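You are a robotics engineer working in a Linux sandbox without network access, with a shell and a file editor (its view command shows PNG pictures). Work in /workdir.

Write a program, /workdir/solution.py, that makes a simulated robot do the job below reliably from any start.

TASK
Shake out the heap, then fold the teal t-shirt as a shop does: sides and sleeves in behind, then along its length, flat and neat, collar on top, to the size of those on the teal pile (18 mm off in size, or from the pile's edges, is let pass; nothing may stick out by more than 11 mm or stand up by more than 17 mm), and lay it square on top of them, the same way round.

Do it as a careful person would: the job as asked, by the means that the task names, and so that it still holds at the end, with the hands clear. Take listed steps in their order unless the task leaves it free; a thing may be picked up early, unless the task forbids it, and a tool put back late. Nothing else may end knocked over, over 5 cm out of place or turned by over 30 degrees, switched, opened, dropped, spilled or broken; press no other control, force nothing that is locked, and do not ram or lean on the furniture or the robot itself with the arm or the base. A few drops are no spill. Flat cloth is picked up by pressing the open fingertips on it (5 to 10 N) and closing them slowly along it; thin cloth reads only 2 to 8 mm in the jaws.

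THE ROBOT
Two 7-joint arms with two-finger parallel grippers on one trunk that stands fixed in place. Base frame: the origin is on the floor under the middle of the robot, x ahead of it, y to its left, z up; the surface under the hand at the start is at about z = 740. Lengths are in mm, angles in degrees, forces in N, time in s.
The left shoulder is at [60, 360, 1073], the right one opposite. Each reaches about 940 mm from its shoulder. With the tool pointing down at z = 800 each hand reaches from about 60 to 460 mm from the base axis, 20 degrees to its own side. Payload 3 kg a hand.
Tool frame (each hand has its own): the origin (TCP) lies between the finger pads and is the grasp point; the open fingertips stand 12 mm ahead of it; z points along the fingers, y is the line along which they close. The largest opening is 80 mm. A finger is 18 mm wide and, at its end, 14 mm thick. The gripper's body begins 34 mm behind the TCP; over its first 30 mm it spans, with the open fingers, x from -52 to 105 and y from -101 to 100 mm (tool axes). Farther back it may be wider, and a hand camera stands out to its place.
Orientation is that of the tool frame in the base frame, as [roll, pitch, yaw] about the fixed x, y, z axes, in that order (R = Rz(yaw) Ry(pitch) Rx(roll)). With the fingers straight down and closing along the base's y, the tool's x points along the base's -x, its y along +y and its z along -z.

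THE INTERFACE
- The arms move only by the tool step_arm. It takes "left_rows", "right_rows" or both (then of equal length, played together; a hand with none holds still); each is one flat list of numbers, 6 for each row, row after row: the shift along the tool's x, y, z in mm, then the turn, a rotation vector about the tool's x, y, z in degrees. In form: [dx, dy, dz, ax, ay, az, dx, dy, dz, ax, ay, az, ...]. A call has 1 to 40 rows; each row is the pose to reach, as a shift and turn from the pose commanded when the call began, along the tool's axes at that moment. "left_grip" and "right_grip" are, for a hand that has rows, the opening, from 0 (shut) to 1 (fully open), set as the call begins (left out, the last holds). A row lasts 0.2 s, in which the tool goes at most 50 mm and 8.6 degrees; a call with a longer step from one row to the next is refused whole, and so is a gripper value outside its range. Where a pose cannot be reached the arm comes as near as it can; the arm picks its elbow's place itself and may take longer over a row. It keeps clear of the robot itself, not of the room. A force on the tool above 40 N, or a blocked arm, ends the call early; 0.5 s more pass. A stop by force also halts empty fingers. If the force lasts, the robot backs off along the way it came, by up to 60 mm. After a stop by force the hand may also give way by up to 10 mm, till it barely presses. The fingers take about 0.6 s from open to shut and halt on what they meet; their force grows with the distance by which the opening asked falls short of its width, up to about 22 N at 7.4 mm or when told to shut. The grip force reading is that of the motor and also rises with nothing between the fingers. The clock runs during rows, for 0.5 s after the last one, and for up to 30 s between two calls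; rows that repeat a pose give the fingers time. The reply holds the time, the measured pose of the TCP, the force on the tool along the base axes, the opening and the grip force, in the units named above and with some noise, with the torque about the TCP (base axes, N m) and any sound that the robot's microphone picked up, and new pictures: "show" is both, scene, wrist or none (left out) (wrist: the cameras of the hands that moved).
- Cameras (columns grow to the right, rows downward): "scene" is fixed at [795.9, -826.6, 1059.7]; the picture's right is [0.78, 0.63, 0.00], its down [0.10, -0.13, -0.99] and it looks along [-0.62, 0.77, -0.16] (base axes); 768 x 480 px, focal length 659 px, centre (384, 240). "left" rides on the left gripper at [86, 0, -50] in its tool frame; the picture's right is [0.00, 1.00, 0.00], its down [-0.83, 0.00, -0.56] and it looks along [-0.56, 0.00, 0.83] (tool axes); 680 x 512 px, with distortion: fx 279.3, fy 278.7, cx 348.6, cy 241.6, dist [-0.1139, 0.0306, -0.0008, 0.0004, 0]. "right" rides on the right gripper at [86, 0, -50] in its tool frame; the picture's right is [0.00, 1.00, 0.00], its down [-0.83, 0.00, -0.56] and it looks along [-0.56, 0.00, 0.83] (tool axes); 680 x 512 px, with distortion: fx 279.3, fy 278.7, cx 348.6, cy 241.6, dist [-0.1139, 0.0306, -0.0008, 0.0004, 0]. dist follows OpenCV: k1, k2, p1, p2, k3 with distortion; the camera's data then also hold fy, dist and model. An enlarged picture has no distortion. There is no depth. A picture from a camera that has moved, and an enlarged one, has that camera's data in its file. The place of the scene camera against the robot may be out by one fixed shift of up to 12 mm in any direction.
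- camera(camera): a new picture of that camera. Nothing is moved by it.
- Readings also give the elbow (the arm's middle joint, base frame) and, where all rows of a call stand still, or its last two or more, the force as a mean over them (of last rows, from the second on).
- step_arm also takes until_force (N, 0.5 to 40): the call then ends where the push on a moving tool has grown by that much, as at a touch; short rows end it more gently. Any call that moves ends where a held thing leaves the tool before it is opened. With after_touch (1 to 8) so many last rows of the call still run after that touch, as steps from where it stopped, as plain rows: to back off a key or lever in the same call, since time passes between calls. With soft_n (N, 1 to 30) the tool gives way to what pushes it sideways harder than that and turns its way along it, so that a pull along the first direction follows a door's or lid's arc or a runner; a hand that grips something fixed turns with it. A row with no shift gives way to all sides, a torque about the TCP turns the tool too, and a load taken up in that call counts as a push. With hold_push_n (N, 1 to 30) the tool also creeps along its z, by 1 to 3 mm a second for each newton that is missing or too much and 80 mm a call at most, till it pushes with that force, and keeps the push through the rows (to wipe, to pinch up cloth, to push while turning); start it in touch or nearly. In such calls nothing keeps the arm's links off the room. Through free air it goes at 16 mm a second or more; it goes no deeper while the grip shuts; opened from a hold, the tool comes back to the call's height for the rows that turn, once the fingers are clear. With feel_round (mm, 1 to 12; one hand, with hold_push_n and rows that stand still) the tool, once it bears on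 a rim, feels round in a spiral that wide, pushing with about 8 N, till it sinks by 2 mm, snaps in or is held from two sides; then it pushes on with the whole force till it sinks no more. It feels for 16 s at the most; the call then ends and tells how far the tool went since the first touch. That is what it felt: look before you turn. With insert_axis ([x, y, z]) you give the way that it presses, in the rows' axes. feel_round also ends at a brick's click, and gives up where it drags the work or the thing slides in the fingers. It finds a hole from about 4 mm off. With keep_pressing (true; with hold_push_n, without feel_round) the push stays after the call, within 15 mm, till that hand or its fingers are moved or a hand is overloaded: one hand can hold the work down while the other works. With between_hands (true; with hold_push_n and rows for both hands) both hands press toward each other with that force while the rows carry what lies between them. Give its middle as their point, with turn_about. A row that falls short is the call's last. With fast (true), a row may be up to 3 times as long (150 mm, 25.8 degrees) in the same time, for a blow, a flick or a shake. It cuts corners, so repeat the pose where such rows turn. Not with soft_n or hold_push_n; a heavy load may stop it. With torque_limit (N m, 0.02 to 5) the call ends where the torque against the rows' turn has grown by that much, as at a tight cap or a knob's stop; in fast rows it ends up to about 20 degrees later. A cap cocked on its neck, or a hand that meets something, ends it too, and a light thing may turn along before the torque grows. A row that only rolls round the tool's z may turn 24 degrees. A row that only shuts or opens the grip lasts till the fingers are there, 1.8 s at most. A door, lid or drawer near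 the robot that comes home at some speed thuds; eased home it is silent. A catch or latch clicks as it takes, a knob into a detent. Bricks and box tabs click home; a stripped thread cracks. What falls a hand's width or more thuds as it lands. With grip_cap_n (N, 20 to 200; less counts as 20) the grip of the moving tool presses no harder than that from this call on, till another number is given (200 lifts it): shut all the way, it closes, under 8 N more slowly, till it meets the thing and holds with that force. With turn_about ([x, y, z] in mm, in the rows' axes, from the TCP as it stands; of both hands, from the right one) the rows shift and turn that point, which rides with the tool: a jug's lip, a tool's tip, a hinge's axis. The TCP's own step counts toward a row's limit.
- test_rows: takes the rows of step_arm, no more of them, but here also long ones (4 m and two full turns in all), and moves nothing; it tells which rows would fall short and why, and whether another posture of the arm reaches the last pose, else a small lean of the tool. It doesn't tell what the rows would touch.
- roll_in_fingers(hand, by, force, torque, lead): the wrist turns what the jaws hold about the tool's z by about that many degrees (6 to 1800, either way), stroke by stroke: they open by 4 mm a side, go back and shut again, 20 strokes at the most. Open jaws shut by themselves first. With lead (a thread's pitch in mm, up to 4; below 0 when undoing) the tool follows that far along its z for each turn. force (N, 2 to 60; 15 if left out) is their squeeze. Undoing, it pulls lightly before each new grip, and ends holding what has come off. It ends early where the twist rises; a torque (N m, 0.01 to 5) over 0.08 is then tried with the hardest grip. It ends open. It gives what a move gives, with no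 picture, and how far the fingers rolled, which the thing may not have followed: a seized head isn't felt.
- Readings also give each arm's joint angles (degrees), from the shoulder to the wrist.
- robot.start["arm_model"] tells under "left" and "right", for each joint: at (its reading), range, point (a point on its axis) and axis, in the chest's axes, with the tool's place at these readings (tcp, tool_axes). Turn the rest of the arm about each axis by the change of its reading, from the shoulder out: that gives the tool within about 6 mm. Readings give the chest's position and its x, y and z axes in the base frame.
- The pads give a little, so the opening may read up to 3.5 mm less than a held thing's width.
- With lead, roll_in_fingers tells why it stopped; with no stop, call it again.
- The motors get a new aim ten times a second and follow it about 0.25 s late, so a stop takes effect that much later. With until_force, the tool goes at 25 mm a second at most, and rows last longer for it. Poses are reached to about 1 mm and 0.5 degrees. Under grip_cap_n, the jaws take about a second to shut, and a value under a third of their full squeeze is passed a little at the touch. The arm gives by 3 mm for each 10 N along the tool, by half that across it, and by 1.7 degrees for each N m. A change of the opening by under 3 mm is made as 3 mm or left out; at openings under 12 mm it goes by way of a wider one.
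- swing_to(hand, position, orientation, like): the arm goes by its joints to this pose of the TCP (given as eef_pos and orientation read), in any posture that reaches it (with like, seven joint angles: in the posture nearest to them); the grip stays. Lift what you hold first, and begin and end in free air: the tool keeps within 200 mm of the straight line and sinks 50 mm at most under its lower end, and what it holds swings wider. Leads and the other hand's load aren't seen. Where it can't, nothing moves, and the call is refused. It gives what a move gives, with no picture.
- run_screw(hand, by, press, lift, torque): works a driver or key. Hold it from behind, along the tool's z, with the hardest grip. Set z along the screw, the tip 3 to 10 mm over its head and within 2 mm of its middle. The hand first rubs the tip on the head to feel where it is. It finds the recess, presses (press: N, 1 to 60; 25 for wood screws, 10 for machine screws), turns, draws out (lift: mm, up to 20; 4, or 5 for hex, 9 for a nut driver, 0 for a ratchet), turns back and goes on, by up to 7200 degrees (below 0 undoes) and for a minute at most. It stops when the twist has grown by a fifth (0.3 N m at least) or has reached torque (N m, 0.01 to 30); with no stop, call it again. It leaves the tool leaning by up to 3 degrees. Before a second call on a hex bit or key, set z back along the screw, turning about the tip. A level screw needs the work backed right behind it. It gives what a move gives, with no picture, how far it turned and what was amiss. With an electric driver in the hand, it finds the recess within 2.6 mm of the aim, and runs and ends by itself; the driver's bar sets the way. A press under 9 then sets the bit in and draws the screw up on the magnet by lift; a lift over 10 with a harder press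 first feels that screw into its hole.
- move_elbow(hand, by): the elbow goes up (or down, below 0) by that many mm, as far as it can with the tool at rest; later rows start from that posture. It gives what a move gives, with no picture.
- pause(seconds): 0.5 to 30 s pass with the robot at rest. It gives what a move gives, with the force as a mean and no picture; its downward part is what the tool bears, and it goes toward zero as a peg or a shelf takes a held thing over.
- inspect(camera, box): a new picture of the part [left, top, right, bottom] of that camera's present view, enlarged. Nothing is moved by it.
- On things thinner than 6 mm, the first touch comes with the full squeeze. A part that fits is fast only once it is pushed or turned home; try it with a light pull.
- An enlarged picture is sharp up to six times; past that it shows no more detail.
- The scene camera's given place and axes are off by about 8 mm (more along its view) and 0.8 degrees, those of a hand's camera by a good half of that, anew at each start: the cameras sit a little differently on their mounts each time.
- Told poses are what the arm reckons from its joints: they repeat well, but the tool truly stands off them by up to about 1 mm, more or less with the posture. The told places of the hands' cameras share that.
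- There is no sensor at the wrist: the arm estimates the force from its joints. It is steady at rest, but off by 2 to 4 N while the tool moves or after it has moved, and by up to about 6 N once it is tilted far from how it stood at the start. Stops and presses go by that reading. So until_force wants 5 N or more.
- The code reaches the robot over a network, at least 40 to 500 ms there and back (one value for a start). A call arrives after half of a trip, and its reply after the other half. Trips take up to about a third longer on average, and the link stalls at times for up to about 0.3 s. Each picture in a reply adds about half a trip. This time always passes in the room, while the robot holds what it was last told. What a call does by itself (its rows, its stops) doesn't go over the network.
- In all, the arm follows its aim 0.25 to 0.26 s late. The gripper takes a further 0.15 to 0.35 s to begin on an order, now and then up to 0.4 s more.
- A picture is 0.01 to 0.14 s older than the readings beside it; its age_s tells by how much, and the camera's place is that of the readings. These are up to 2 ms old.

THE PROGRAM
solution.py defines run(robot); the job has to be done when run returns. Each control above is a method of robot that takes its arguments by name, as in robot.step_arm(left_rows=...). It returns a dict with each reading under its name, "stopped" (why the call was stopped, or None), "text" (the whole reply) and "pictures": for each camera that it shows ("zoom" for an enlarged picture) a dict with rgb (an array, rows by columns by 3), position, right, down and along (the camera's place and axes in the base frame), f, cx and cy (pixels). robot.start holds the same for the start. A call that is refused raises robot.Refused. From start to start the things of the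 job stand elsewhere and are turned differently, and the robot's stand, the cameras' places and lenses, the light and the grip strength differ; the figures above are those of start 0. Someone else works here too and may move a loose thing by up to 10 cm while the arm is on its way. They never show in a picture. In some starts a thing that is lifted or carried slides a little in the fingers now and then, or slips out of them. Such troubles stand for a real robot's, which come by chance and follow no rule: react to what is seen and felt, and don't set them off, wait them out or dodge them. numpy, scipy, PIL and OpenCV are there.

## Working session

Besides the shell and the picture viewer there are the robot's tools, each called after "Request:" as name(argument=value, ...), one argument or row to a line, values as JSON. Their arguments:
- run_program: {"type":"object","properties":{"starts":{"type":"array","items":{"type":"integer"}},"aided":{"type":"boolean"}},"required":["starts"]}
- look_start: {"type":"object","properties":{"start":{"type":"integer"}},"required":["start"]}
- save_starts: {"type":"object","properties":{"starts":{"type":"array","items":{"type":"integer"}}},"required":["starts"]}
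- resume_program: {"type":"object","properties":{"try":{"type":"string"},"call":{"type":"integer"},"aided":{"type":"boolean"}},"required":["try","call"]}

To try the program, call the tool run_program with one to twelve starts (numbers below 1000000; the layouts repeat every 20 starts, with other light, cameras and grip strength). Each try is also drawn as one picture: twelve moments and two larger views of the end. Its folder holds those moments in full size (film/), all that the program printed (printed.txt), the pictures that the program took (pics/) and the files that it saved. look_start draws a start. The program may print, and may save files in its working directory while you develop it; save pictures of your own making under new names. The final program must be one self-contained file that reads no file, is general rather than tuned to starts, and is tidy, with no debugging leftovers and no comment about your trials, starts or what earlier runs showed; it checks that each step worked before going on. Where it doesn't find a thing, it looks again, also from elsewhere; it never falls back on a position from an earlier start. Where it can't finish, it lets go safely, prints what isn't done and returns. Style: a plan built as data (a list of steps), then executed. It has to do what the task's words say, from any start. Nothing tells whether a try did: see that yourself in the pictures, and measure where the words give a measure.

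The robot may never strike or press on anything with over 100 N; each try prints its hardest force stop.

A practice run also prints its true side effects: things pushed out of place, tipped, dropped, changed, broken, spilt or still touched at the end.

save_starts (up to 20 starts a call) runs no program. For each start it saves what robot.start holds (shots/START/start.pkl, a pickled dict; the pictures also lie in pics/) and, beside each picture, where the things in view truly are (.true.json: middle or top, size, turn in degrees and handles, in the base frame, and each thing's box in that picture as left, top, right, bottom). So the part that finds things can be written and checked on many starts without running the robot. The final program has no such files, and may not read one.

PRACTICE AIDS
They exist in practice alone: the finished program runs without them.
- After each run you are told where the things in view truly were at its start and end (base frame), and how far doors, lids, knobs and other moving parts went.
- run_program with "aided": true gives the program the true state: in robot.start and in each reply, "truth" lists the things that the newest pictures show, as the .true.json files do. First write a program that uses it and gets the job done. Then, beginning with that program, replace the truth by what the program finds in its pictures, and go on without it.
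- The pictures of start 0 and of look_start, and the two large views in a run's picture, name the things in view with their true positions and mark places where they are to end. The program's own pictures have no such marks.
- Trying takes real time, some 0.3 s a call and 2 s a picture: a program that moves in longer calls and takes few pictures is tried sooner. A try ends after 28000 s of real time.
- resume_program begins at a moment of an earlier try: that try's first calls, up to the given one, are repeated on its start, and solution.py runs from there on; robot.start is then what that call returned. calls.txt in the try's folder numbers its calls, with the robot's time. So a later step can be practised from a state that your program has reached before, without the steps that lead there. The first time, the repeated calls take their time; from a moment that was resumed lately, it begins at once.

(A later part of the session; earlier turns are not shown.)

```bash
cd /workdir; cat src/mock.py src/kin.py src/summ.py src/final.py src/splay.py src/sides.py src/twist.py; cat tmp/t_lay.py; ls runs | tail -30; nproc
```

```text
"""Dry run: checks row limits, reach and Python errors with a flat picture of the table."""
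import sys, os, pickle, runpy, json
sys.path.insert(0,'/workdir/src')
import numpy as np, cv2
from scipy.spatial.transform import Rotation as Rot
import kin
sys.path.insert(0,'/workdir/tmp'); import t_gap
class Refused(Exception): pass
class Mock:
    Refused=Refused
    def __init__(s, textures, truth=None):
        s.start=pickle.load(open('/workdir/shots/0/start.pkl','rb'))
        s.start['truth']=json.load(open('/workdir/shots/0/pics/000_right.true.json'))['things']
        s.tex=textures; s.k=0; s.t=0; s.n=0
        s.P={h:np.array(s.start[h+'_eef_pos']) for h in('left','right')}
        s.R={h:Rot.from_euler('xyz',s.start[h+'_orientation'],degrees=True).as_matrix() for h in s.P}
        s.q={h:np.array(s.start[h+'_joint angles']) for h in s.P}
        s.w={h:80. for h in s.P}
    def reply(s,stopped=None):
        r={'stopped':stopped,'text':'','time':s.t,'pictures':{},'truth':s.start['truth']}
        for h in s.P:
            r.update({h+'_eef_pos':list(s.P[h].round(1)),h+'_orientation':list(Rot.from_matrix(s.R[h]).as_euler('xyz',degrees=True)),h+'_force':[0,0,0],h+'_gripper_width':s.w[h],h+'_grasp_force':20,h+'_joint angles':list(s.q[h])})
        return r
    def step_arm(s,fast=False,show=None,until_force=None,**kw):
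        s.n+=1; n=0; paths={}
        for h in s.P:
            rows=kw.get(h+'_rows')
            if rows is None:
                assert h+'_grip' not in kw,'grip without rows'
                continue
            rows=np.array(rows).reshape(-1,6); assert 1<=len(rows)<=40; assert n in(0,len(rows)); n=len(rows)
            if h+'_grip' in kw: assert 0<=kw[h+'_grip']<=1; s.w[h]=max(3.5,80*kw[h+'_grip'])
            paths[h]=[(s.P[h]+s.R[h]@r[:3],s.R[h]@Rot.from_rotvec(r[3:],degrees=True).as_matrix()) for r in rows]
        worst={}; close=1e9
        for i in range(n):
            for h in paths:
                p,R=paths[h][i]
                d=np.linalg.norm(p-s.P[h]); a=np.degrees(Rot.from_matrix(s.R[h].T@R).magnitude())
                assert d<=50*(3 if fast else 1)+.01 and a<=8.6*(3 if fast else 1),(s.n,h,i,d,a)
                q,e,ea=kin.ik(h,p,R,s.q[h]*[1,1,.9,1,.9,1,1],40)
                if e>2 or ea>1:
                    alt=kin.ik(h,p,R,np.array([0,10,0,110,0,80,s.q[h][6]],float),150)
                    if alt[1]<e: q,e,ea=alt
                if e>2 or ea>1: worst[h]=max(worst.get(h,(0,)),(round(e),round(ea),i,list(p.round()),list(q.round())))
                s.P[h],s.R[h],s.q[h]=p,R,q
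            close=min(close,s.gap())
        if worst: print('call',s.n,'unreachable',str(worst).replace('np.float64',''))
        if close<52: print('call',s.n,'arms close',round(close))
        s.t+=0.2*n+0.8
        r=s.reply()
        if show in('wrist','both'):
            for h in paths: r['pictures'][h]=s.pic(h,False)
        return r
    def gap(s):
        return t_gap.gap(s.q['left'],s.q['right'],-1)
    def pic(s,h,adv=True):
        p=dict(s.start['pictures'][h]); R=s.R[h]
        p.update(position=s.P[h]+R@[86,0,-50],right=R@[0,1,0],down=R@[-.826,0,-.5635],along=R@[-.5635,0,.826])
        u,v=np.meshgrid(np.arange(680.),np.arange(512.))
        K=np.array([[p['f'],0,p['cx']],[0,p['fy'],p['cy']],[0,0,1]])
        n=cv2.undistortPoints(np.stack([u,v],-1).reshape(-1,1,2),K,p['dist']).reshape(512,680,2)
        d=n[...,:1]*p['right']+n[...,1:]*p['down']+p['along']
        X=p['position']+d*((744-p['position'][2])/np.minimum(d[...,2:],-1e-3))
        tex=s.tex[min(s.k,len(s.tex)-1)]; s.k+=adv
        p['rgb']=cv2.remap(tex,((700-X[...,1])/2).astype('f4'),((950-X[...,0])/2).astype('f4'),cv2.INTER_LINEAR,borderValue=(120,110,100))
        return p
    def camera(s,camera):
        s.n+=1; return {'pictures':{camera:s.pic(camera)},'truth':s.start['truth'],'stopped':None,'text':''}
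    def inspect(s,camera,box): s.n+=1; return {'pictures':{'zoom':s.pic(camera,False)},'stopped':None,'text':''}
    def swing_to(s,hand,position,orientation,like=None):
        s.n+=1; s.q[hand]=kin.ik(hand,s.P[hand],s.R[hand],like)[0]; return s.reply()
    def pause(s,seconds): s.n+=1; s.t+=seconds; return s.reply()

def texture(name):
    name,_,pile=name.partition('@'); px,py=map(float,pile.split(',')) if pile else (475,-702)
    rng=np.random.default_rng(0)
    im=np.clip(cv2.GaussianBlur(rng.normal(0,60,(400,900,1)),(0,0),2)[...,None]+[170,125,85],0,255).astype('u1')
    def poly(P,c=(45,100,88)): cv2.fillPoly(im,[np.int32([((700-y)/2,(950-x)/2) for x,y in P])],c)
    def cake(x,y,d=1):
        poly([(x,y-35),(x+d*45,y),(x,y+35)],(225,150,160)); poly([(x,y-28),(x-d*40,y-20),(x-d*40,y+20),(x,y+28)],(200,160,60))
    poly([(px-114,py+102),(px+114,py+102),(px+114,py-102),(px-114,py-102)]); cake(px,py)
    half=[(0,172),(293,172),(270,235),(383,262),(444,140),(470,80),(488,55),(479,40),(474,20),(473,0)]
    T=half+[(a,-b) for a,b in half[::-1]]
    if name=='heap': poly([(497+110*np.cos(a),-275+100*np.sin(a)) for a in np.arange(0,6.2,.5)])
    if name=='blob': poly([(480,90),(600,-40),(560,-150),(400,-130)])
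    if name=='tailR': poly([(480,-390),(560,-100),(500,110),(400,-100)])
    if name=='tailL': poly([(480,390),(560,100),(500,-110),(400,100)])
    if name=='tri': poly([(730,300),(730,-250),(560,-120),(420,120),(520,170)])
    if name=='sleeves': poly([(370+min(a,400),25+b) for a,b in T])
    if name=='hem': poly([(765-a,25+np.clip(b,-200,200)) for a,b in T]); cake(400,25,-1)
    if name=='wrong': poly([(765-a,25+np.clip(b,-200,200)) for a,b in T])
    if name=='flat': poly([(310+a,25+b) for a,b in T])
    if name=='side': poly([(310+a,25+min(b,106)) for a,b in T])
    if name=='strip': poly([(310+a,25+np.clip(b,-106,106)) for a,b in T])
    if name=='packet': poly([(310+max(a,244),25+np.clip(b,-106,106)) for a,b in T])
    if name=='open': poly([(760-a,15+np.clip(b,-200,200)) for a,b in T])
    if name=='drawn': poly([(760-a,15+b) for a,b in T])
    if name=='side2': poly([(760-a,15+min(b,104)) for a,b in T])
    if name=='strip2': poly([(760-a,15+np.clip(b,-104,104)) for a,b in T])
    if name=='far': poly([(760-min(a,240),15+np.clip(b,-104,104)) for a,b in T])
    if name=='near': poly([(760-max(a,248),15+np.clip(b,-104,104)) for a,b in T])
    if name=='T': poly([(345+min(a,383),15+b) for a,b in T]); poly([(345+766-max(a,383),15+b) for a,b in T])
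    return im
if __name__=='__main__':
    tex=[texture(n) for n in sys.argv[2:]]
    os.makedirs('/workdir/tmp/mock',exist_ok=True); os.chdir('/workdir/tmp/mock'); os.system('rm -f *')
    m=Mock(tex); G=runpy.run_path('/workdir/solution.py'); G['run'].__globals__['layout']=lambda r:int(sys.argv[1])
    G['run'](m); print('calls',m.n,'time',round(m.t))
import pickle, numpy as np
from scipy.spatial.transform import Rotation as Rot
from scipy.optimize import least_squares
M=pickle.load(open('/workdir/shots/0/start.pkl','rb'))['arm_model']
def rodr(a,t):
    K=np.array([[0,-a[2],a[1]],[a[2],0,-a[0]],[-a[1],a[0],0]])
    return np.eye(3)+np.sin(t)*K+(1-np.cos(t))*K@K
def fk(h,q,full=False):
    m=M[h]; R=np.eye(3); t=np.array([0,0,1073.]); pts=[]; axs=[]
    for i in range(7):
        a=np.array(m['axis'][i]); a/=np.linalg.norm(a); p=np.array(m['point'][i])
        pts.append(R@p+t); axs.append(R@a)
        Q=rodr(a,np.radians(q[i]-m['at'][i]))
        t=t+R@(p-Q@p); R=R@Q
    P=R@np.array(m['tcp'])+t; T=R@np.array(m['tool_axes']).T
    return (P,T,np.array(pts),np.array(axs)) if full else (P,T)
def ik(h,p,R,q0=None,iters=150):
    m=M[h]; lo,hi=np.array(m['range']).T
    q=np.array(m['at'] if q0 is None else q0,float)
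    for it in range(iters):
        P,T,pts,axs=fk(h,q,True)
        e=np.r_[(np.array(p)-P)/300,Rot.from_matrix(R@T.T).as_rotvec()]
        if np.linalg.norm(e)<1e-3: break
        J=np.vstack([np.cross(axs,P-pts).T/300,axs.T])
        n=np.linalg.norm(e)
        if n>0.3: e*=0.3/n
        w=np.ones(7)
        for _ in range(3):
            dq=w*((J*w).T@np.linalg.solve((J*w)@(J*w).T+1e-3*np.eye(6),e))
            bad=((q+np.degrees(dq)>hi)|(q+np.degrees(dq)<lo))&(w>0)
            if not bad.any(): break
            w[bad]=0
        q=np.clip(q+np.degrees(dq),lo,hi)
    P,T=fk(h,q)
    return q,np.linalg.norm(P-p),np.degrees(np.linalg.norm(Rot.from_matrix(R@T.T).as_rotvec()))
import sys,re,glob,json
run=sys.argv[1]
for s in sys.argv[2:]:
    L=open(f'runs/{run}_start{s}/log.txt').read().split('\n')
    print('==',s, [(f.split('_')[-1][:-5],int(json.load(open(f))['top_z'])) for f in sorted(glob.glob(f'runs/{run}_start{s}/dbg*.json')) if not any(k in f for k in('pile','heap','tail','diag','sleeves','swap','hang','fetched'))])
    out=[]
    for l in L:
        if l.startswith('STATE'): m=re.match(r'STATE (\w+) area \S+ (.*) (\w+) print (\w+)',l); out.append(m[1]+(f'[{m[2]}]' if m[1]=='hem' else '')+('P' if m[4]=='True' else ''))
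        elif l.startswith(('TROUBLE','FAILED','MISSED','MERGED','STRIP','PACKET')): out.append(l[:70])
        elif l.startswith('FIRST'): v=eval(l[14:]); out.append(f'FIRST {v[0]:.0f},{v[len(v)//2]:.0f},{v[-1]:.0f}')
        elif re.match(r'#\d+ .*(SHORT|JAM|BARE|RESHUT)',l): out.append(l.split(' t=')[0])
    print('  ',' | '.join(out))
"""Outline of the laid shirt in the frame of the true upper box."""
import sys; sys.path.insert(0,'/workdir/src')
from offl import *
import offl,os
run=sys.argv[1]; tiles=[]; name=os.environ.get('NAME','laid')
for s in sys.argv[2:]:
    L=open(f'runs/{run}_start{s}/log.txt').read()
    fs=sorted(glob.glob(f'runs/{run}_start{s}/raw*{name}.png'))
    if not fs: continue
    fs=fs[-1:]
    m=re.findall(r'OUTLINE '+name+r' .*?\[\(\[(.*?)\], (\S+),',L)[-1]
    c=np.array(eval(m[0]))[:2]; deg=float(m[1]); u=toward(deg); v=left_of(u)
    im=cv2.imread(fs[0])[...,::-1].copy(); offl.plan_view=lambda p,z=0: im
    p=min(offl.patches(None),key=lambda p:np.linalg.norm(p.middle-c))
    t=json.load(open(fs[0].replace('raw','dbg').replace('.png','.json')))
    st=lambda q:[int(round(x)) for x in ((np.array(q)[:2]-c)@u,(np.array(q)[:2]-c)@v)]
    S,T=(p.points-c)@u,(p.points-c)@v
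    print(s,'s',S.min().round(),S.max().round(),'t',T.min().round(),T.max().round(),'top',t['top_z'],'mid',st(t['centre']),'N',st(t['neck']),'own',[st(q) for q in t['own_corners']],'corners',[st(q)+[int(q[2])] for q in t['corners']])
    k=np.arange(150,-150,-1.); g=c+k[:,None,None]*u+k[None,:,None]*v
    rc=((vec(X1,Y1)-g)/PX).astype('f4'); o=cv2.remap(im[...,::-1],rc[...,1],rc[...,0],cv2.INTER_CUBIC)
    cv2.rectangle(o,(150-107,150-122),(150+107,150+122),(0,255,255),1); cv2.putText(o,f"s{s} {t['top_z']:.0f}",(3,16),0,0.55,(0,0,255),2); tiles.append(o)
mont(tiles,min(6,len(tiles)),300,'m.png')
import sys,glob,json,re,numpy as np
run=sys.argv[1]
for s in sys.argv[2:]:
    L=open(f'runs/{run}_start{s}/log.txt').read(); out=[]
    for n in ('strip','packet','laid','done'):
        f=sorted(glob.glob(f'runs/{run}_start{s}/dbg*_{n}.json'))
        if f:
            t=json.load(open(f[-1])); c=np.array(t['own_corners']); out.append(f"{n} D={np.linalg.norm(c[0,:2]-c[1,:2]):.0f} top={t['top_z']:.0f}")
    w=re.findall(r'#\d+ shut .*\n   . .*?w=(\S+) .*\n   . .*?w=(\S+) ',L.split('STRIP')[-1])
    print(s,re.search(r"'half': (\(.*?\))",L)[1] if "'half'" in L else '',' | '.join(out),w)
import sys,glob,re,json; sys.path.insert(0,'/workdir/src')
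import cv2, numpy as np
from mont import mont
run=sys.argv[1]; names=sys.argv[2].split(','); ims=[]
for s in sys.argv[3:]:
    for n in names:
        f=sorted(glob.glob(f'runs/{run}_start{s}/raw*_{n}.png'))
        if not f: ims.append(np.zeros((300,300,3),'u1')); continue
        f=f[-1]; im=cv2.imread(f)[180:350,245:435] if n in('side','strip','hem') else cv2.imread(f)[190:360,245:435]
        im=cv2.resize(np.clip(im*1.5,0,255).astype('u1'),None,fx=1.6,fy=1.6,interpolation=cv2.INTER_CUBIC)
        j=f.replace('raw','dbg').replace('.png','.json')
        t=json.load(open(j))['top_z'] if glob.glob(j) else 0
        cv2.putText(im,f's{s} {n} {t:.0f}',(3,16),0,0.55,(0,0,255),2); ims.append(im)
mont(ims,6,300,'m.png')
import sys,re,glob
run=sys.argv[1]
for d in sorted(glob.glob(f'runs/{run}_start*')):
    L=open(d+'/log.txt').read().split('\n'); tag=''; out=[]; state={'l':0,'r':0}; prev={}
    for l in L:
        if l.startswith('#'): tag=l.split(' t=')[0]
        if l.startswith('untwist'): state[l.split()[1][0]]=0
        m=re.match(r'   ([lr]) p=(\[.*?\]).* q=(\[.*\])',l)
        if m:
            q=eval(m[3]); bad=abs(q[2])>62
            if bad and not state[m[1]]: out.append(f'{tag} {m[1]} from {prev.get(m[1])} -> {q[:4]} at {[round(x) for x in eval(m[2])]}')
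            state[m[1]]=bad; prev[m[1]]=q[:4]
    print(d); [print('    ',o) for o in out]
import sys; sys.path.insert(0,'/workdir/tmp'); sys.path.insert(0,'/workdir/src')
from t_gap import *
exec(open('/workdir/src/vis.py').read())
print('s1 carry',gap([27,49,32,52,-24,85,-34],[-11,5,14,115,-1,60,-91],-1,True),'s1 lay',gap([31,40,32,110,-32,39,-3],[-11,1,13,172,0,7,-93],-1,True))
print('s3 carry',gap([36,40,9,62,-6,78,-31],[16,13,-10,104,2,63,-102],-1,True))
print('s1 pinch',gap([5,34,25,127,-23,29,-42],[2,33,25,129,-24,28,-44],-1,True),'fold',gap([23,18,19,156,-38,9,-10],[28,16,12,160,-33,6,-19],-1,True))
def seed(h,p,yaw,q3=0):
    q1=-SIDE[h]*heading(p[:2]-SHOULDER[h]); return [q1,20,q3,100,0,70,q1+SIDE[h]*yaw]
for x,y in((450,-250),(480,-250),(450,-280),(480,-280),(510,-260)):
  for deg in(-16,-8,0,8,16):
    up=toward(deg); out=[]
    for s,z in((160,275),(120,190),(0,85),(-106,28)):
        q={};E=0
        for h in HANDS:
            p=at(vec(x,y)+s*up+SIDE[h]*82*left_of(up),781+z); yaw=deg-90*SIDE[h]
            q[h],e,ea=kin.ik(h,p,down(yaw),seed(h,p,yaw,10)); E=max(E,e)
        out.append((gap(q['left'],q['right'],-1),round(E),round(q['left'][3]),round(q['right'][3])))
    print(x,y,deg,out)
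013_start4
013_start5
013_start6
013_start7
013_start8
013_start9
014_start0
014_start1
014_start10
014_start11
014_start2
014_start3
014_start4
014_start5
014_start6
014_start7
014_start8
014_start9
015_start10
015_start11
015_start12
015_start13
015_start14
015_start15
015_start16
015_start17
015_start18
015_start19
015_start8
015_start9
2
```

```bash
cd /workdir; python3 src/splay.py 015 8 9 10 11 12 13 14 15 16 17 18 19; NAME=done python3 src/final.py 015 8 9 10 11 12 13 14 15 16 17 18 19; cat src/offl.py src/mont.py
```

```text
8 (89, 103) strip D=20 top=783 | packet D=66 top=777 | laid D=95 top=822 | done D=94 top=814 [('2.4', '3.2'), ('6.8', '5.7')]
9 (97, 104) strip D=47 top=783 | packet D=61 top=784 [('1.9', '2.6'), ('6.3', '5.9')]
10 (93, 103) strip D=25 top=782 | packet D=50 top=778 | laid D=137 top=819 | done D=138 top=816 [('2.0', '2.0'), ('4.7', '5.5')]
11 (89, 103) strip D=24 top=784 | packet D=36 top=780 | laid D=135 top=823 | done D=133 top=819 [('2.0', '3.0'), ('6.5', '6.0')]
12 (97, 104) strip D=41 top=782 | packet D=48 top=778 | laid D=112 top=816 | done D=112 top=813 [('2.1', '2.4'), ('6.6', '5.1')]
13 (93, 103) strip D=41 top=786 | packet D=81 top=778 [('2.6', '1.9'), ('4.8', '5.1')]
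14 (89, 103) strip D=15 top=782 | packet D=68 top=775 [('2.0', '2.7'), ('2.1', '6.4')]
15 (97, 104) strip D=44 top=794 | packet D=86 top=785 | laid D=158 top=818 | done D=159 top=815 [('1.9', '1.9'), ('4.4', '6.3')]
16 (93, 103) strip D=39 top=782 | packet D=46 top=779 | laid D=140 top=819 | done D=141 top=813 [('2.2', '2.5'), ('5.8', '6.0')]
17 (89, 103) strip D=14 top=791 | packet D=30 top=782 [('0.0', '2.6'), ('4.0', '2.6'), ('6.6', '6.8')]
18 (97, 104) strip D=54 top=771 | packet D=73 top=783 [('1.8', '2.4'), ('4.8', '4.8')]
19 (93, 103) strip D=26 top=783 | packet D=50 top=778 | laid D=128 top=816 | done D=130 top=815 [('2.6', '3.0'), ('6.7', '6.7')]
8 s -123.0 121.0 t -109.0 114.0 top 814.0 mid [-15, -1] N [95, -7] own [[112, 56], [120, -38], [-23, 19], [32, -10]] corners [[-117, -101, 791], [125, -96, 776], [110, 117, 782], [-121, 92, 791]]
10 s -123.0 125.0 t -116.0 100.0 top 816.0 mid [-13, -9] N [102, -18] own [[125, 56], [113, -82], [3, 31], [16, -57]] corners [[-112, -106, 790], [111, -111, 781], [125, 92, 787], [-104, 99, 793]]
11 s -129.0 117.0 t -115.0 115.0 top 819.0 mid [-18, -2] N [88, 16] own [[120, 51], [111, -82], [30, -10], [-4, -44]] corners [[-126, -93, 793], [105, -118, 775], [115, 106, 786], [-125, 97, 799]]
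12 s -123.0 114.0 t -109.0 113.0 top 813.0 mid [-14, -1] N [100, 7] own [[110, 60], [112, -52], [-14, 5], [2, -40]] corners [[-106, -104, 799], [115, -106, 777], [107, 110, 786], [-124, 95, 796]]
15 s -120.0 119.0 t -118.0 115.0 top 815.0 mid [-7, 0] N [112, -8] own [[112, 81], [96, -77], [34, 13], [35, -5]] corners [[-111, 102, 800], [-114, -102, 791], [88, -115, 793], [109, 112, 783]]
16 s -125.0 120.0 t -117.0 113.0 top 813.0 mid [-16, -1] N [93, -2] own [[121, 73], [120, -68], [-38, -3], [21, -13]] corners [[-118, 101, 794], [-120, -99, 798], [117, -107, 788], [114, 114, 770]]
19 s -125.0 117.0 t -112.0 105.0 top 815.0 mid [-17, -8] N [95, -5] own [[119, 60], [114, -69], [10, 16], [-3, -51]] corners [[-120, -110, 802], [109, -113, 772], [112, 110, 783], [-114, 98, 799]]
import sys,glob,re,json,time; sys.path.insert(0,'/workdir/src')
src=''.join(open(f'/workdir/src/{n}.py').read() for n in ('lib','vis','cal','fit','choose'))
exec(src)
from mont import mont
def load(f):
    global plan_view
    im=cv2.imread(f)[...,::-1].copy()
    plan_view=lambda p,z=0: im
    t=json.load(open(f.replace('raw','dbg').replace('.png','.json'))) if glob.glob(f.replace('raw','dbg').replace('.png','.json')) else None
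    ps=[p for p in patches(None) if p.middle[1]>-480]
    return (ps[0] if ps else None),t
def tile(p,f,crop=(50,370,175,505)):
    im=p.image[...,::-1].copy()
    return im
def finish(im,f,extra=''):
    im=im[50:370,175:505].copy()
    cv2.putText(im,re.sub(r'.*runs/(\d+)_start(\d+)/raw(.*).png',r'\1 s\2 \3',f),(3,16),0,0.55,(0,255,255),2)
    cv2.putText(im,extra,(3,312),0,0.55,(0,255,255),2)
    return im
import sys, glob, cv2, numpy as np
def mont(files, cols, w, out, crop=None, label=True):
    ims=[]
    for f in files:
        im=cv2.imread(f) if isinstance(f,str) else f
        if crop: im=im[crop[0]:crop[1],crop[2]:crop[3]]
        im=cv2.resize(im,(w,int(im.shape[0]*w/im.shape[1])),interpolation=cv2.INTER_AREA)
        if label and isinstance(f,str): cv2.putText(im,f.replace('runs/','').replace('pics/','').replace('.png','').replace('.jpg','').replace('start','s'),(3,14),0,0.45,(0,255,255),1)
        ims.append(im)
    H=max(i.shape[0] for i in ims)
    ims=[np.pad(i,((0,H-i.shape[0]),(0,0),(0,0))) for i in ims]
    while len(ims)%cols: ims.append(np.zeros_like(ims[0]))
    cv2.imwrite('/workdir/tmp/'+out,np.vstack([np.hstack(ims[i:i+cols]) for i in range(0,len(ims),cols)]))
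if __name__=='__main__':
    mont(sys.argv[3:],int(sys.argv[1]),int(sys.argv[2]),'m.png')
```

View /workdir/tmp/m.png

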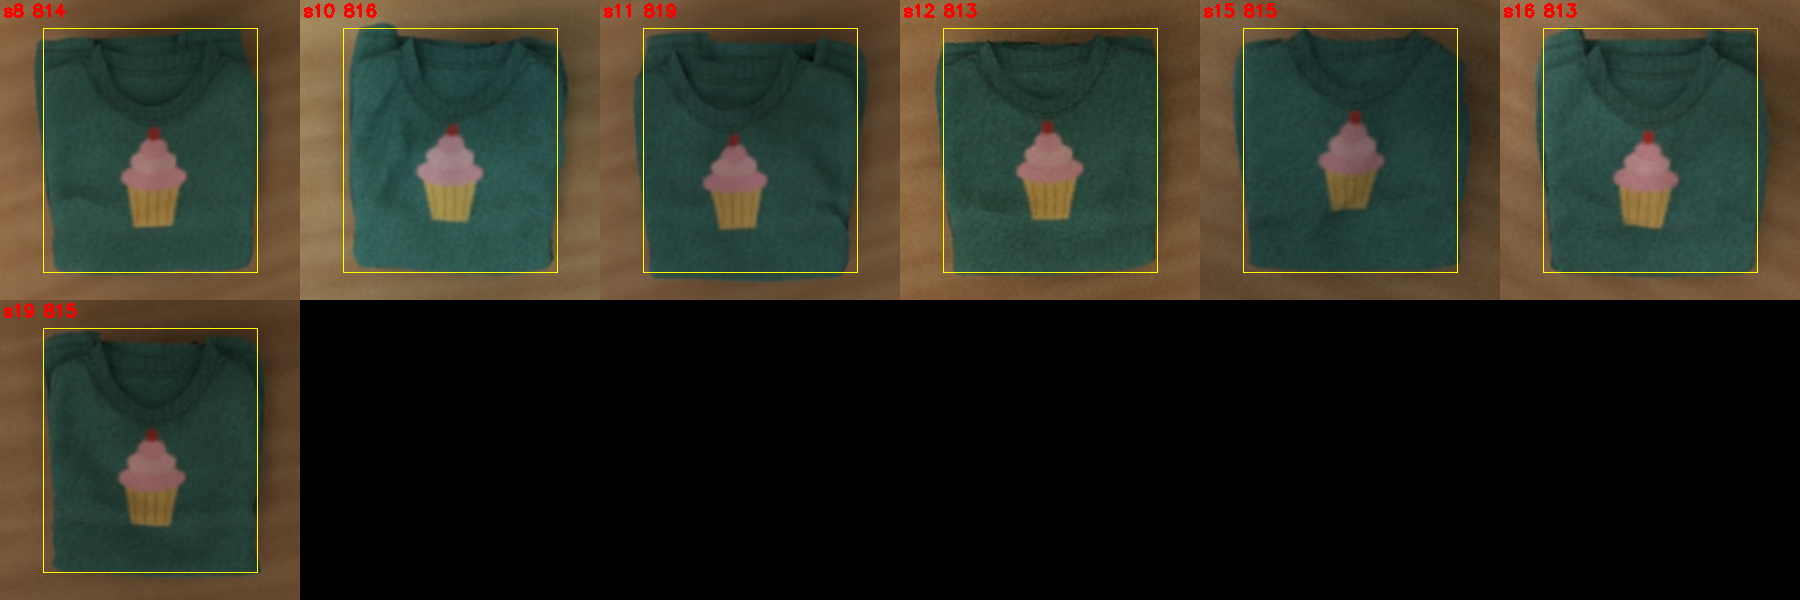

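```bash
cd /workdir; for s in 8 9 10 11 12 13 14 15 16 17 18 19; do echo "== $s"; grep -hE "^(FOLD|BADFOLD|STRIP|PACKET|   widths|COURSE|PILE|HOME|OUTLINE (laid|done)|FAILED|TROUBLE|MISSED)" runs/015_start$s/log.txt | cut -c1-130; done
```

```text
== 8
PILE [ 521.3 -688.4] -21.2 [([520.0, -689.0, 771.0], -21.0, 0), ([530.0, -686.0, 750.0], -23.0, 0)]
FOLD left [6.0, 9.0, 9.0, 7.0, 5.0, 5.0, 5.0, 4.0, 4.0, 2.0, 3.0, 3.0, 1.0, 1.0, 1.0, 2.0, 2.0, 4.0, 2.0] 104
FOLD right [-11.0, -8.0, -8.0, -5.0, -4.0, -4.0, -3.0, -3.0, -2.0, -1.0, -3.0, -2.0, -4.0, -3.0, -4.0, -6.0, -7.0, -7.0, -6.0] 95
STRIP [533.  25.] -177.2 478 193
   widths [174, 182, 184, 188, 190, 192, 192, 192, 194, 194, 198, 198, 188]
PACKET [385.  17.] -178.0 249 201
PILE [ 521.6 -688.9] -21.2 [([520.0, -689.0, 771.0], -21.0, 0), ([530.0, -686.0, 750.0], -23.0, 0)]
COURSE (array([ 475., -245.]), -1.9999999999999858) 251
PILE [ 470.9 -245.8] 4.3 [([470.0, -245.0, 771.0], 4.0, 0), ([481.0, -248.0, 750.0], 1.0, 0)]
OUTLINE laid [-121.0, 118.0, -106.0, 115.0] [([469.0, -245.0, 771.0], 4.0, 0), ([481.0, -248.0, 750.0], 1.0, 0)]
OUTLINE done [-119.0, 123.0, -103.0, 119.0] [([527.0, -684.0, 771.0], -22.0, 0), ([533.0, -688.0, 750.0], -25.0, 0)]
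PILE [ 525.3 -683. ] -19.8 [([527.0, -684.0, 771.0], -22.0, 0), ([533.0, -688.0, 750.0], -25.0, 0)]
HOME (array([ 521.57382431, -688.85442762]), -21.196026290564767)
== 9
PILE [ 461.2 -733.5] -6.7 [([461.0, -733.0, 771.0], -6.0, 0), ([470.0, -735.0, 750.0], -9.0, 0)]
FOLD left [-2.0, -1.0, -1.0, 1.0, 1.0, -0.0, 1.0, 2.0, 1.0, 1.0, 1.0, -1.0, -2.0, -3.0, -2.0, -1.0, -1.0, -0.0, 1.0] 104
FOLD right [-6.0, -5.0, -4.0, -2.0, -3.0, -3.0, -2.0, -1.0, -1.0, -2.0, -2.0, -3.0, -3.0, -4.0, -3.0, -2.0, -2.0, -4.0, -5.0] 100
STRIP [529.  25.] 177.6 479 199
   widths [186, 190, 195, 198, 198, 200, 200, 198, 196, 200, 202, 198, 197]
PACKET [379.  35.] 176.1 255 201
PILE [ 461.1 -733.7] -6.7 [([461.0, -733.0, 771.0], -6.0, 0), ([470.0, -735.0, 750.0], -9.0, 0)]
COURSE (array([ 475., -245.]), -2.0) 1673
PILE [ 469.6 -246.9] 2.3 [([469.0, -246.0, 771.0], 2.0, 0)]
FAILED a hand did not get there
== 10
PILE [ 481.  -622.4] -9.3 [([480.0, -622.0, 771.0], -9.0, 0), ([489.0, -626.0, 750.0], -11.0, 0)]
FOLD left [-2.0, -1.0, -1.0, 2.0, 3.0, 4.0, 4.0, 4.0, 4.0, 5.0, 3.0, 2.0, 1.0, 2.0, 1.0, 1.0, 2.0, 3.0, 2.0] 103
FOLD right [-6.0, -5.0, -5.0, -5.0, -4.0, -4.0, -1.0, -3.0, -3.0, -2.0, -2.0, -1.0, -3.0, -3.0, -3.0, -4.0, -6.0, -7.0, -5.0] 97
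STRIP [532.  20.] 177.7 482 196
   widths [178, 182, 188, 190, 194, 196, 198, 197, 198, 198, 196, 198, 194]
PACKET [381.  29.] 177.8 254 207
PILE [ 480.7 -622.3] -9.3 [([480.0, -622.0, 771.0], -9.0, 0), ([489.0, -626.0, 750.0], -11.0, 0)]
COURSE (array([ 475., -245.]), -1.9999999999999858) 584
PILE [ 468.8 -245.4] 3.6 [([468.0, -245.0, 771.0], 3.0, 0), ([478.0, -248.0, 750.0], 1.0, 0)]
OUTLINE laid [-122.0, 126.0, -113.0, 102.0] [([468.0, -245.0, 771.0], 3.0, 0), ([478.0, -248.0, 750.0], 1.0, 0)]
OUTLINE done [-121.0, 130.0, -110.0, 107.0] [([485.0, -616.0, 771.0], -11.0, 0), ([491.0, -629.0, 750.0], -14.0, 0)]
PILE [ 483.4 -621.6] -13.2 [([485.0, -616.0, 771.0], -11.0, 0), ([491.0, -629.0, 750.0], -14.0, 0)]
HOME (array([ 480.73532261, -622.31975566]), -9.296406448818317)
== 11
PILE [ 480.2 -678.3] -18.8 [([481.0, -679.0, 771.0], -18.0, 0), ([491.0, -678.0, 750.0], -21.0, 0)]
FOLD left [-1.0, 1.0, 2.0, 2.0, 1.0, -0.0, -1.0, 1.0, 0.0, -0.0, -1.0, -2.0, -3.0, -3.0, -4.0, -4.0, -6.0, -6.0, -7.0] 94
FOLD right [-4.0, -3.0, -1.0, -2.0, -2.0, -1.0, 1.0, 2.0, 4.0, 5.0, 6.0, 6.0, 6.0, 5.0, 5.0, 6.0, 8.0, 9.0, 8.0] 109
STRIP [521.  13.] -178.6 483 197
   widths [176, 182, 183, 187, 190, 193, 197, 197, 198, 199, 202, 201, 197]
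PACKET [366.  10.] -179.8 259 203
PILE [ 480.4 -678.2] -18.8 [([481.0, -679.0, 771.0], -18.0, 0), ([491.0, -678.0, 750.0], -21.0, 0)]
COURSE (array([ 475., -245.]), -1.9999999999999858) 371
PILE [ 468.7 -245.7] 3.9 [([469.0, -245.0, 771.0], 4.0, 0), ([479.0, -248.0, 750.0], 1.0, 0)]
OUTLINE laid [-128.0, 116.0, -112.0, 116.0] [([468.0, -245.0, 771.0], 4.0, 0), ([479.0, -248.0, 750.0], 1.0, 0)]
OUTLINE done [-122.0, 126.0, -109.0, 121.0] [([490.0, -674.0, 771.0], -20.0, 0), ([495.0, -679.0, 750.0], -23.0, 0)]
PILE [ 484.  -670.3] -20.9 [([490.0, -674.0, 771.0], -20.0, 0), ([495.0, -679.0, 750.0], -23.0, 0)]
HOME (array([ 480.43474688, -678.20849989]), -18.84731395805309)
== 12
PILE [ 493.8 -637.9] -14.6 [([494.0, -637.0, 771.0], -14.0, 0), ([504.0, -639.0, 750.0], -17.0, 0)]
FOLD left [-2.0, -0.0, -1.0, -0.0, -1.0, -1.0, 1.0, -2.0, -2.0, -2.0, -2.0, -2.0, -3.0, -3.0, -3.0, -3.0, -2.0, -2.0, -2.0] 100
FOLD right [-6.0, -4.0, -4.0, -3.0, -3.0, -2.0, -2.0, -0.0, -0.0, -1.0, 1.0, 0.0, -0.0, 2.0, 1.0, 1.0, 1.0, 2.0, 2.0] 104
STRIP [529.  22.] -179.1 481 201
   widths [186, 192, 194, 198, 198, 198, 200, 200, 202, 202, 206, 206, 206]
PACKET [384.  19.] -179.2 249 206
PILE [ 493.9 -638.2] -14.5 [([494.0, -637.0, 771.0], -14.0, 0), ([504.0, -639.0, 750.0], -17.0, 0)]
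COURSE (array([ 475., -245.]), -1.9999999999999858) 360
PILE [ 468.5 -246.5] 3.8 [([468.0, -245.0, 771.0], 4.0, 0), ([479.0, -248.0, 750.0], 1.0, 0)]
OUTLINE laid [-121.0, 111.0, -106.0, 116.0] [([468.0, -245.0, 771.0], 4.0, 0), ([479.0, -248.0, 750.0], 1.0, 0)]
OUTLINE done [-120.0, 115.0, -103.0, 119.0] [([498.0, -632.0, 771.0], -16.0, 0), ([504.0, -641.0, 750.0], -19.0, 0)]
PILE [ 492.5 -631.1] -13.6 [([498.0, -632.0, 771.0], -16.0, 0), ([504.0, -641.0, 750.0], -19.0, 0)]
HOME (array([ 493.86722884, -638.2036551 ]), -14.451230269911798)
== 13
PILE [ 451.2 -687.2] -10.8 [([451.0, -687.0, 771.0], -10.0, 0), ([460.0, -691.0, 750.0], -13.0, 0)]
MISSED tip
FOLD left [3.0, 1.0, 1.0, 1.0, 1.0, 2.0, 2.0, 1.0, 0.0, 1.0, -1.0, -1.0, -2.0, -2.0, -4.0, -4.0, -2.0, -3.0, -1.0] 103
FOLD right [-9.0, -7.0, -6.0, -4.0, -2.0, -2.0, -3.0, -2.0, -3.0, -2.0, -3.0, -4.0, -3.0, -4.0, -4.0, -3.0, -2.0, -5.0, -6.0] 98
STRIP [533.  21.] 176.6 478 193
   widths [182, 184, 186, 192, 192, 192, 192, 192, 192, 194, 194, 194, 192]
PACKET [397.  35.] 174.4 245 201
PILE [ 451.4 -687.8] -10.6 [([451.0, -687.0, 771.0], -10.0, 0), ([460.0, -691.0, 750.0], -13.0, 0)]
COURSE (array([ 475., -245.]), -2.0) 1145
PILE [ 466.8 -245.4] 3.7 [([466.0, -244.0, 771.0], 4.0, 0), ([476.0, -247.0, 750.0], 1.0, 0)]
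FAILED stopped in row 19 (left hand): the arm was blocked (arm near the other arm); the commanded pose is now the measured one
== 14
PILE [ 538.9 -677. ] -7.3 [([538.0, -676.0, 771.0], -7.0, 0), ([547.0, -679.0, 750.0], -9.0, 0)]
FOLD left [3.0, 4.0, 7.0, 8.0, 7.0, 8.0, 7.0, 6.0, 5.0, 4.0, 4.0, 2.0, 1.0, 0.0, -1.0, 0.0, -0.0, 1.0, 1.0] 102
FOLD right [-14.0, -12.0, -10.0, -10.0, -8.0, -7.0, -5.0, -3.0, -3.0, -3.0, -4.0, -4.0, -4.0, -4.0, -4.0, -6.0, -4.0, -5.0, -3.0] 
STRIP [537.  28.] -179.4 476 192
   widths [172, 178, 184, 188, 190, 192, 192, 192, 192, 192, 196, 197, 180]
PACKET [393.  27.] 180.0 249 197
PILE [ 538.9 -676.7] -7.3 [([538.0, -676.0, 771.0], -7.0, 0), ([547.0, -679.0, 750.0], -9.0, 0)]
COURSE (array([ 475., -245.]), -2.0) 370
PILE [ 474.2 -247.8] 3.3 [([473.0, -246.0, 771.0], 3.0, 0), ([483.0, -249.0, 750.0], 1.0, 0)]
FAILED stopped in row 7 (left hand): the arm was blocked (arm near the other arm); the commanded pose is now the measured one
== 15
PILE [ 547.9 -710.5] 20.7 [([547.0, -708.0, 771.0], 21.0, 0), ([556.0, -697.0, 750.0], 19.0, 0)]
FOLD left [0.0, 1.0, 1.0, 1.0, 1.0, 1.0, 1.0, 1.0, -0.0, -0.0, -1.0, -2.0, -2.0, -2.0, -2.0, -3.0, -2.0, -2.0, -3.0] 101
FOLD right [-6.0, -5.0, -4.0, -2.0, -1.0, 0.0, 1.0, 1.0, 0.0, 2.0, 1.0, 2.0, 1.0, 3.0, 2.0, 2.0, 3.0, -0.0, -3.0] 104
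STRIP [533.   0.] -178.0 479 201
   widths [188, 194, 197, 200, 202, 200, 201, 202, 200, 202, 202, 202, 190]
PACKET [396.  -4.] -179.7 247 207
PILE [ 547.1 -710.3] 20.6 [([547.0, -708.0, 771.0], 21.0, 0), ([556.0, -697.0, 750.0], 19.0, 0)]
COURSE (array([ 475., -245.]), -1.9999999999999858) 999
PILE [ 477.2 -248.7] 4.0 [([476.0, -246.0, 771.0], 4.0, 0), ([488.0, -247.0, 750.0], 2.0, 0)]
OUTLINE laid [-118.0, 118.0, -115.0, 118.0] [([476.0, -246.0, 771.0], 4.0, 0), ([488.0, -247.0, 750.0], 2.0, 0)]
OUTLINE done [-124.0, 120.0, -114.0, 119.0] [([544.0, -705.0, 771.0], 17.0, 0), ([554.0, -700.0, 750.0], 16.0, 0)]
PILE [ 542.5 -707.7] 18.9 [([544.0, -705.0, 771.0], 17.0, 0), ([554.0, -700.0, 750.0], 16.0, 0)]
HOME (array([ 547.13820942, -710.26812536]), 20.619207014627488)
== 16
PILE [ 551.  -722.2] 27.5 [([550.0, -722.0, 771.0], 28.0, 0), ([556.0, -713.0, 750.0], 25.0, 0)]
FOLD left [-3.0, -3.0, -3.0, -3.0, -3.0, -3.0, -2.0, -0.0, -1.0, 0.0, 0.0, -0.0, -1.0, -1.0, -2.0, -1.0, 1.0, 1.0, 2.0] 103
FOLD right [1.0, 2.0, 2.0, 2.0, 2.0, 1.0, 1.0, 0.0, 2.0, 2.0, 2.0, 1.0, -1.0, 0.0, -0.0, -0.0, 2.0, 3.0, 1.0] 103
STRIP [530.   8.] 179.3 477 198
   widths [185, 188, 190, 190, 192, 196, 196, 198, 198, 200, 206, 204, 196]
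PACKET [375.  11.] 178.7 256 205
PILE [ 551.3 -722.4] 27.6 [([550.0, -722.0, 771.0], 28.0, 0), ([556.0, -713.0, 750.0], 25.0, 0)]
COURSE (array([ 460., -245.]), -2.0) 747
PILE [ 458.8 -245.9] 3.4 [([459.0, -244.0, 771.0], 3.0, 0), ([470.0, -247.0, 750.0], 2.0, 0)]
OUTLINE laid [-121.0, 120.0, -114.0, 117.0] [([459.0, -245.0, 771.0], 3.0, 0), ([470.0, -247.0, 750.0], 2.0, 0)]
OUTLINE done [-124.0, 125.0, -112.0, 117.0] [([550.0, -717.0, 771.0], 25.0, 0), ([559.0, -717.0, 750.0], 23.0, 0)]
PILE [ 548.5 -720. ] 26.9 [([550.0, -717.0, 771.0], 25.0, 0), ([559.0, -717.0, 750.0], 23.0, 0)]
HOME (array([ 551.30496072, -722.44743862]), 27.585196564303967)
== 17
PILE [ 559.3 -667.4] 22.0 [([559.0, -667.0, 771.0], 23.0, 0), ([567.0, -657.0, 750.0], 20.0, 0)]
FOLD left [1.0, 2.0, 2.0, 3.0, 2.0, 2.0, 1.0, 1.0, -0.0, 0.0, 1.0, -1.0, -2.0, -2.0, -3.0, -2.0, -2.0, -2.0, -3.0] 98
FOLD right [-6.0, -4.0, -3.0, -3.0, -3.0, -3.0, -2.0, -2.0, 0.0, 1.0, -1.0, -1.0, -1.0, -0.0, -2.0, -2.0, -2.0, -1.0, -1.0] 99
STRIP [531.  15.] 178.4 480 191
   widths [176, 180, 184, 186, 186, 189, 190, 192, 192, 194, 196, 196, 188]
MISSED edge
PACKET [378.  16.] 179.2 260 196
PILE [ 559.4 -667.6] 22.1 [([559.0, -667.0, 771.0], 23.0, 0), ([567.0, -657.0, 750.0], 20.0, 0)]
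COURSE (array([ 475., -245.]), -2.0) 828
PILE [ 476.5 -246.1] 2.9 [([477.0, -245.0, 771.0], 3.0, 0)]
FAILED a hand did not get there
== 18
PILE [ 529.6 -656.1] 30.7 [([528.0, -654.0, 771.0], 31.0, 0), ([534.0, -646.0, 750.0], 29.0, 0)]
FOLD left [-1.0, -2.0, -4.0, 1.0, 3.0, 3.0, 3.0, 2.0, 2.0, 0.0, -2.0, -1.0, -3.0, -2.0, -2.0, -1.0, -3.0, -3.0, -5.0] 102
MISSED edge
FOLD right [-1.0, 0.0, 1.0, 3.0, 3.0, 2.0, 4.0, 3.0, 2.0, 3.0, 2.0, 1.0, 2.0, 1.0, 0.0, 2.0, 0.0, 1.0, 1.0] 104
STRIP [534.  27.] -177.9 478 202
   widths [190, 194, 200, 204, 204, 204, 204, 202, 202, 204, 204, 202, 196]
PACKET [392.  24.] -178.7 247 206
PILE [ 529.6 -656.1] 30.6 [([528.0, -654.0, 771.0], 31.0, 0), ([534.0, -646.0, 750.0], 29.0, 0)]
COURSE (array([ 460., -245.]), -5.0) 506
PILE [ 463.8 -248.4] 0.6 [([463.0, -246.0, 771.0], 0.0, 0)]
FAILED a hand did not get there
== 19
PILE [ 574. -725.] -11.3 [([574.0, -725.0, 771.0], -11.0, 0), ([584.0, -728.0, 750.0], -13.0, 0)]
FOLD left [-1.0, 1.0, 4.0, 4.0, 4.0, 3.0, 4.0, 4.0, 2.0, 2.0, 1.0, 2.0, -0.0, -2.0, -2.0, -1.0, -2.0, -2.0, -2.0] 100
FOLD right [-5.0, -4.0, -3.0, -3.0, -2.0, -1.0, -2.0, -2.0, -1.0, -2.0, -2.0, -0.0, 0.0, -1.0, -2.0, -4.0, -2.0, -4.0, -3.0] 98
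STRIP [526.  21.] -177.3 480 195
   widths [180, 186, 190, 194, 194, 196, 196, 196, 196, 196, 196, 196, 184]
PACKET [376.  15.] -177.8 252 198
PILE [ 573.8 -725. ] -11.2 [([574.0, -725.0, 771.0], -11.0, 0), ([584.0, -728.0, 750.0], -13.0, 0)]
COURSE (array([ 475., -245.]), -1.9999999999999858) 292
PILE [ 473.6 -246.2] 3.7 [([473.0, -245.0, 771.0], 4.0, 0)]
OUTLINE laid [-123.0, 116.0, -108.0, 108.0] [([473.0, -245.0, 771.0], 4.0, 0), ([484.0, -247.0, 750.0], 1.0, 0)]
OUTLINE done [-122.0, 123.0, -107.0, 109.0] [([579.0, -719.0, 771.0], -13.0, 0), ([585.0, -730.0, 750.0], -16.0, 0)]
PILE [ 574. -722.] -13.2 [([579.0, -719.0, 771.0], -13.0, 0), ([585.0, -730.0, 750.0], -16.0, 0)]
HOME (array([ 573.81741783, -725.00872474]), -11.186385243854822)
```

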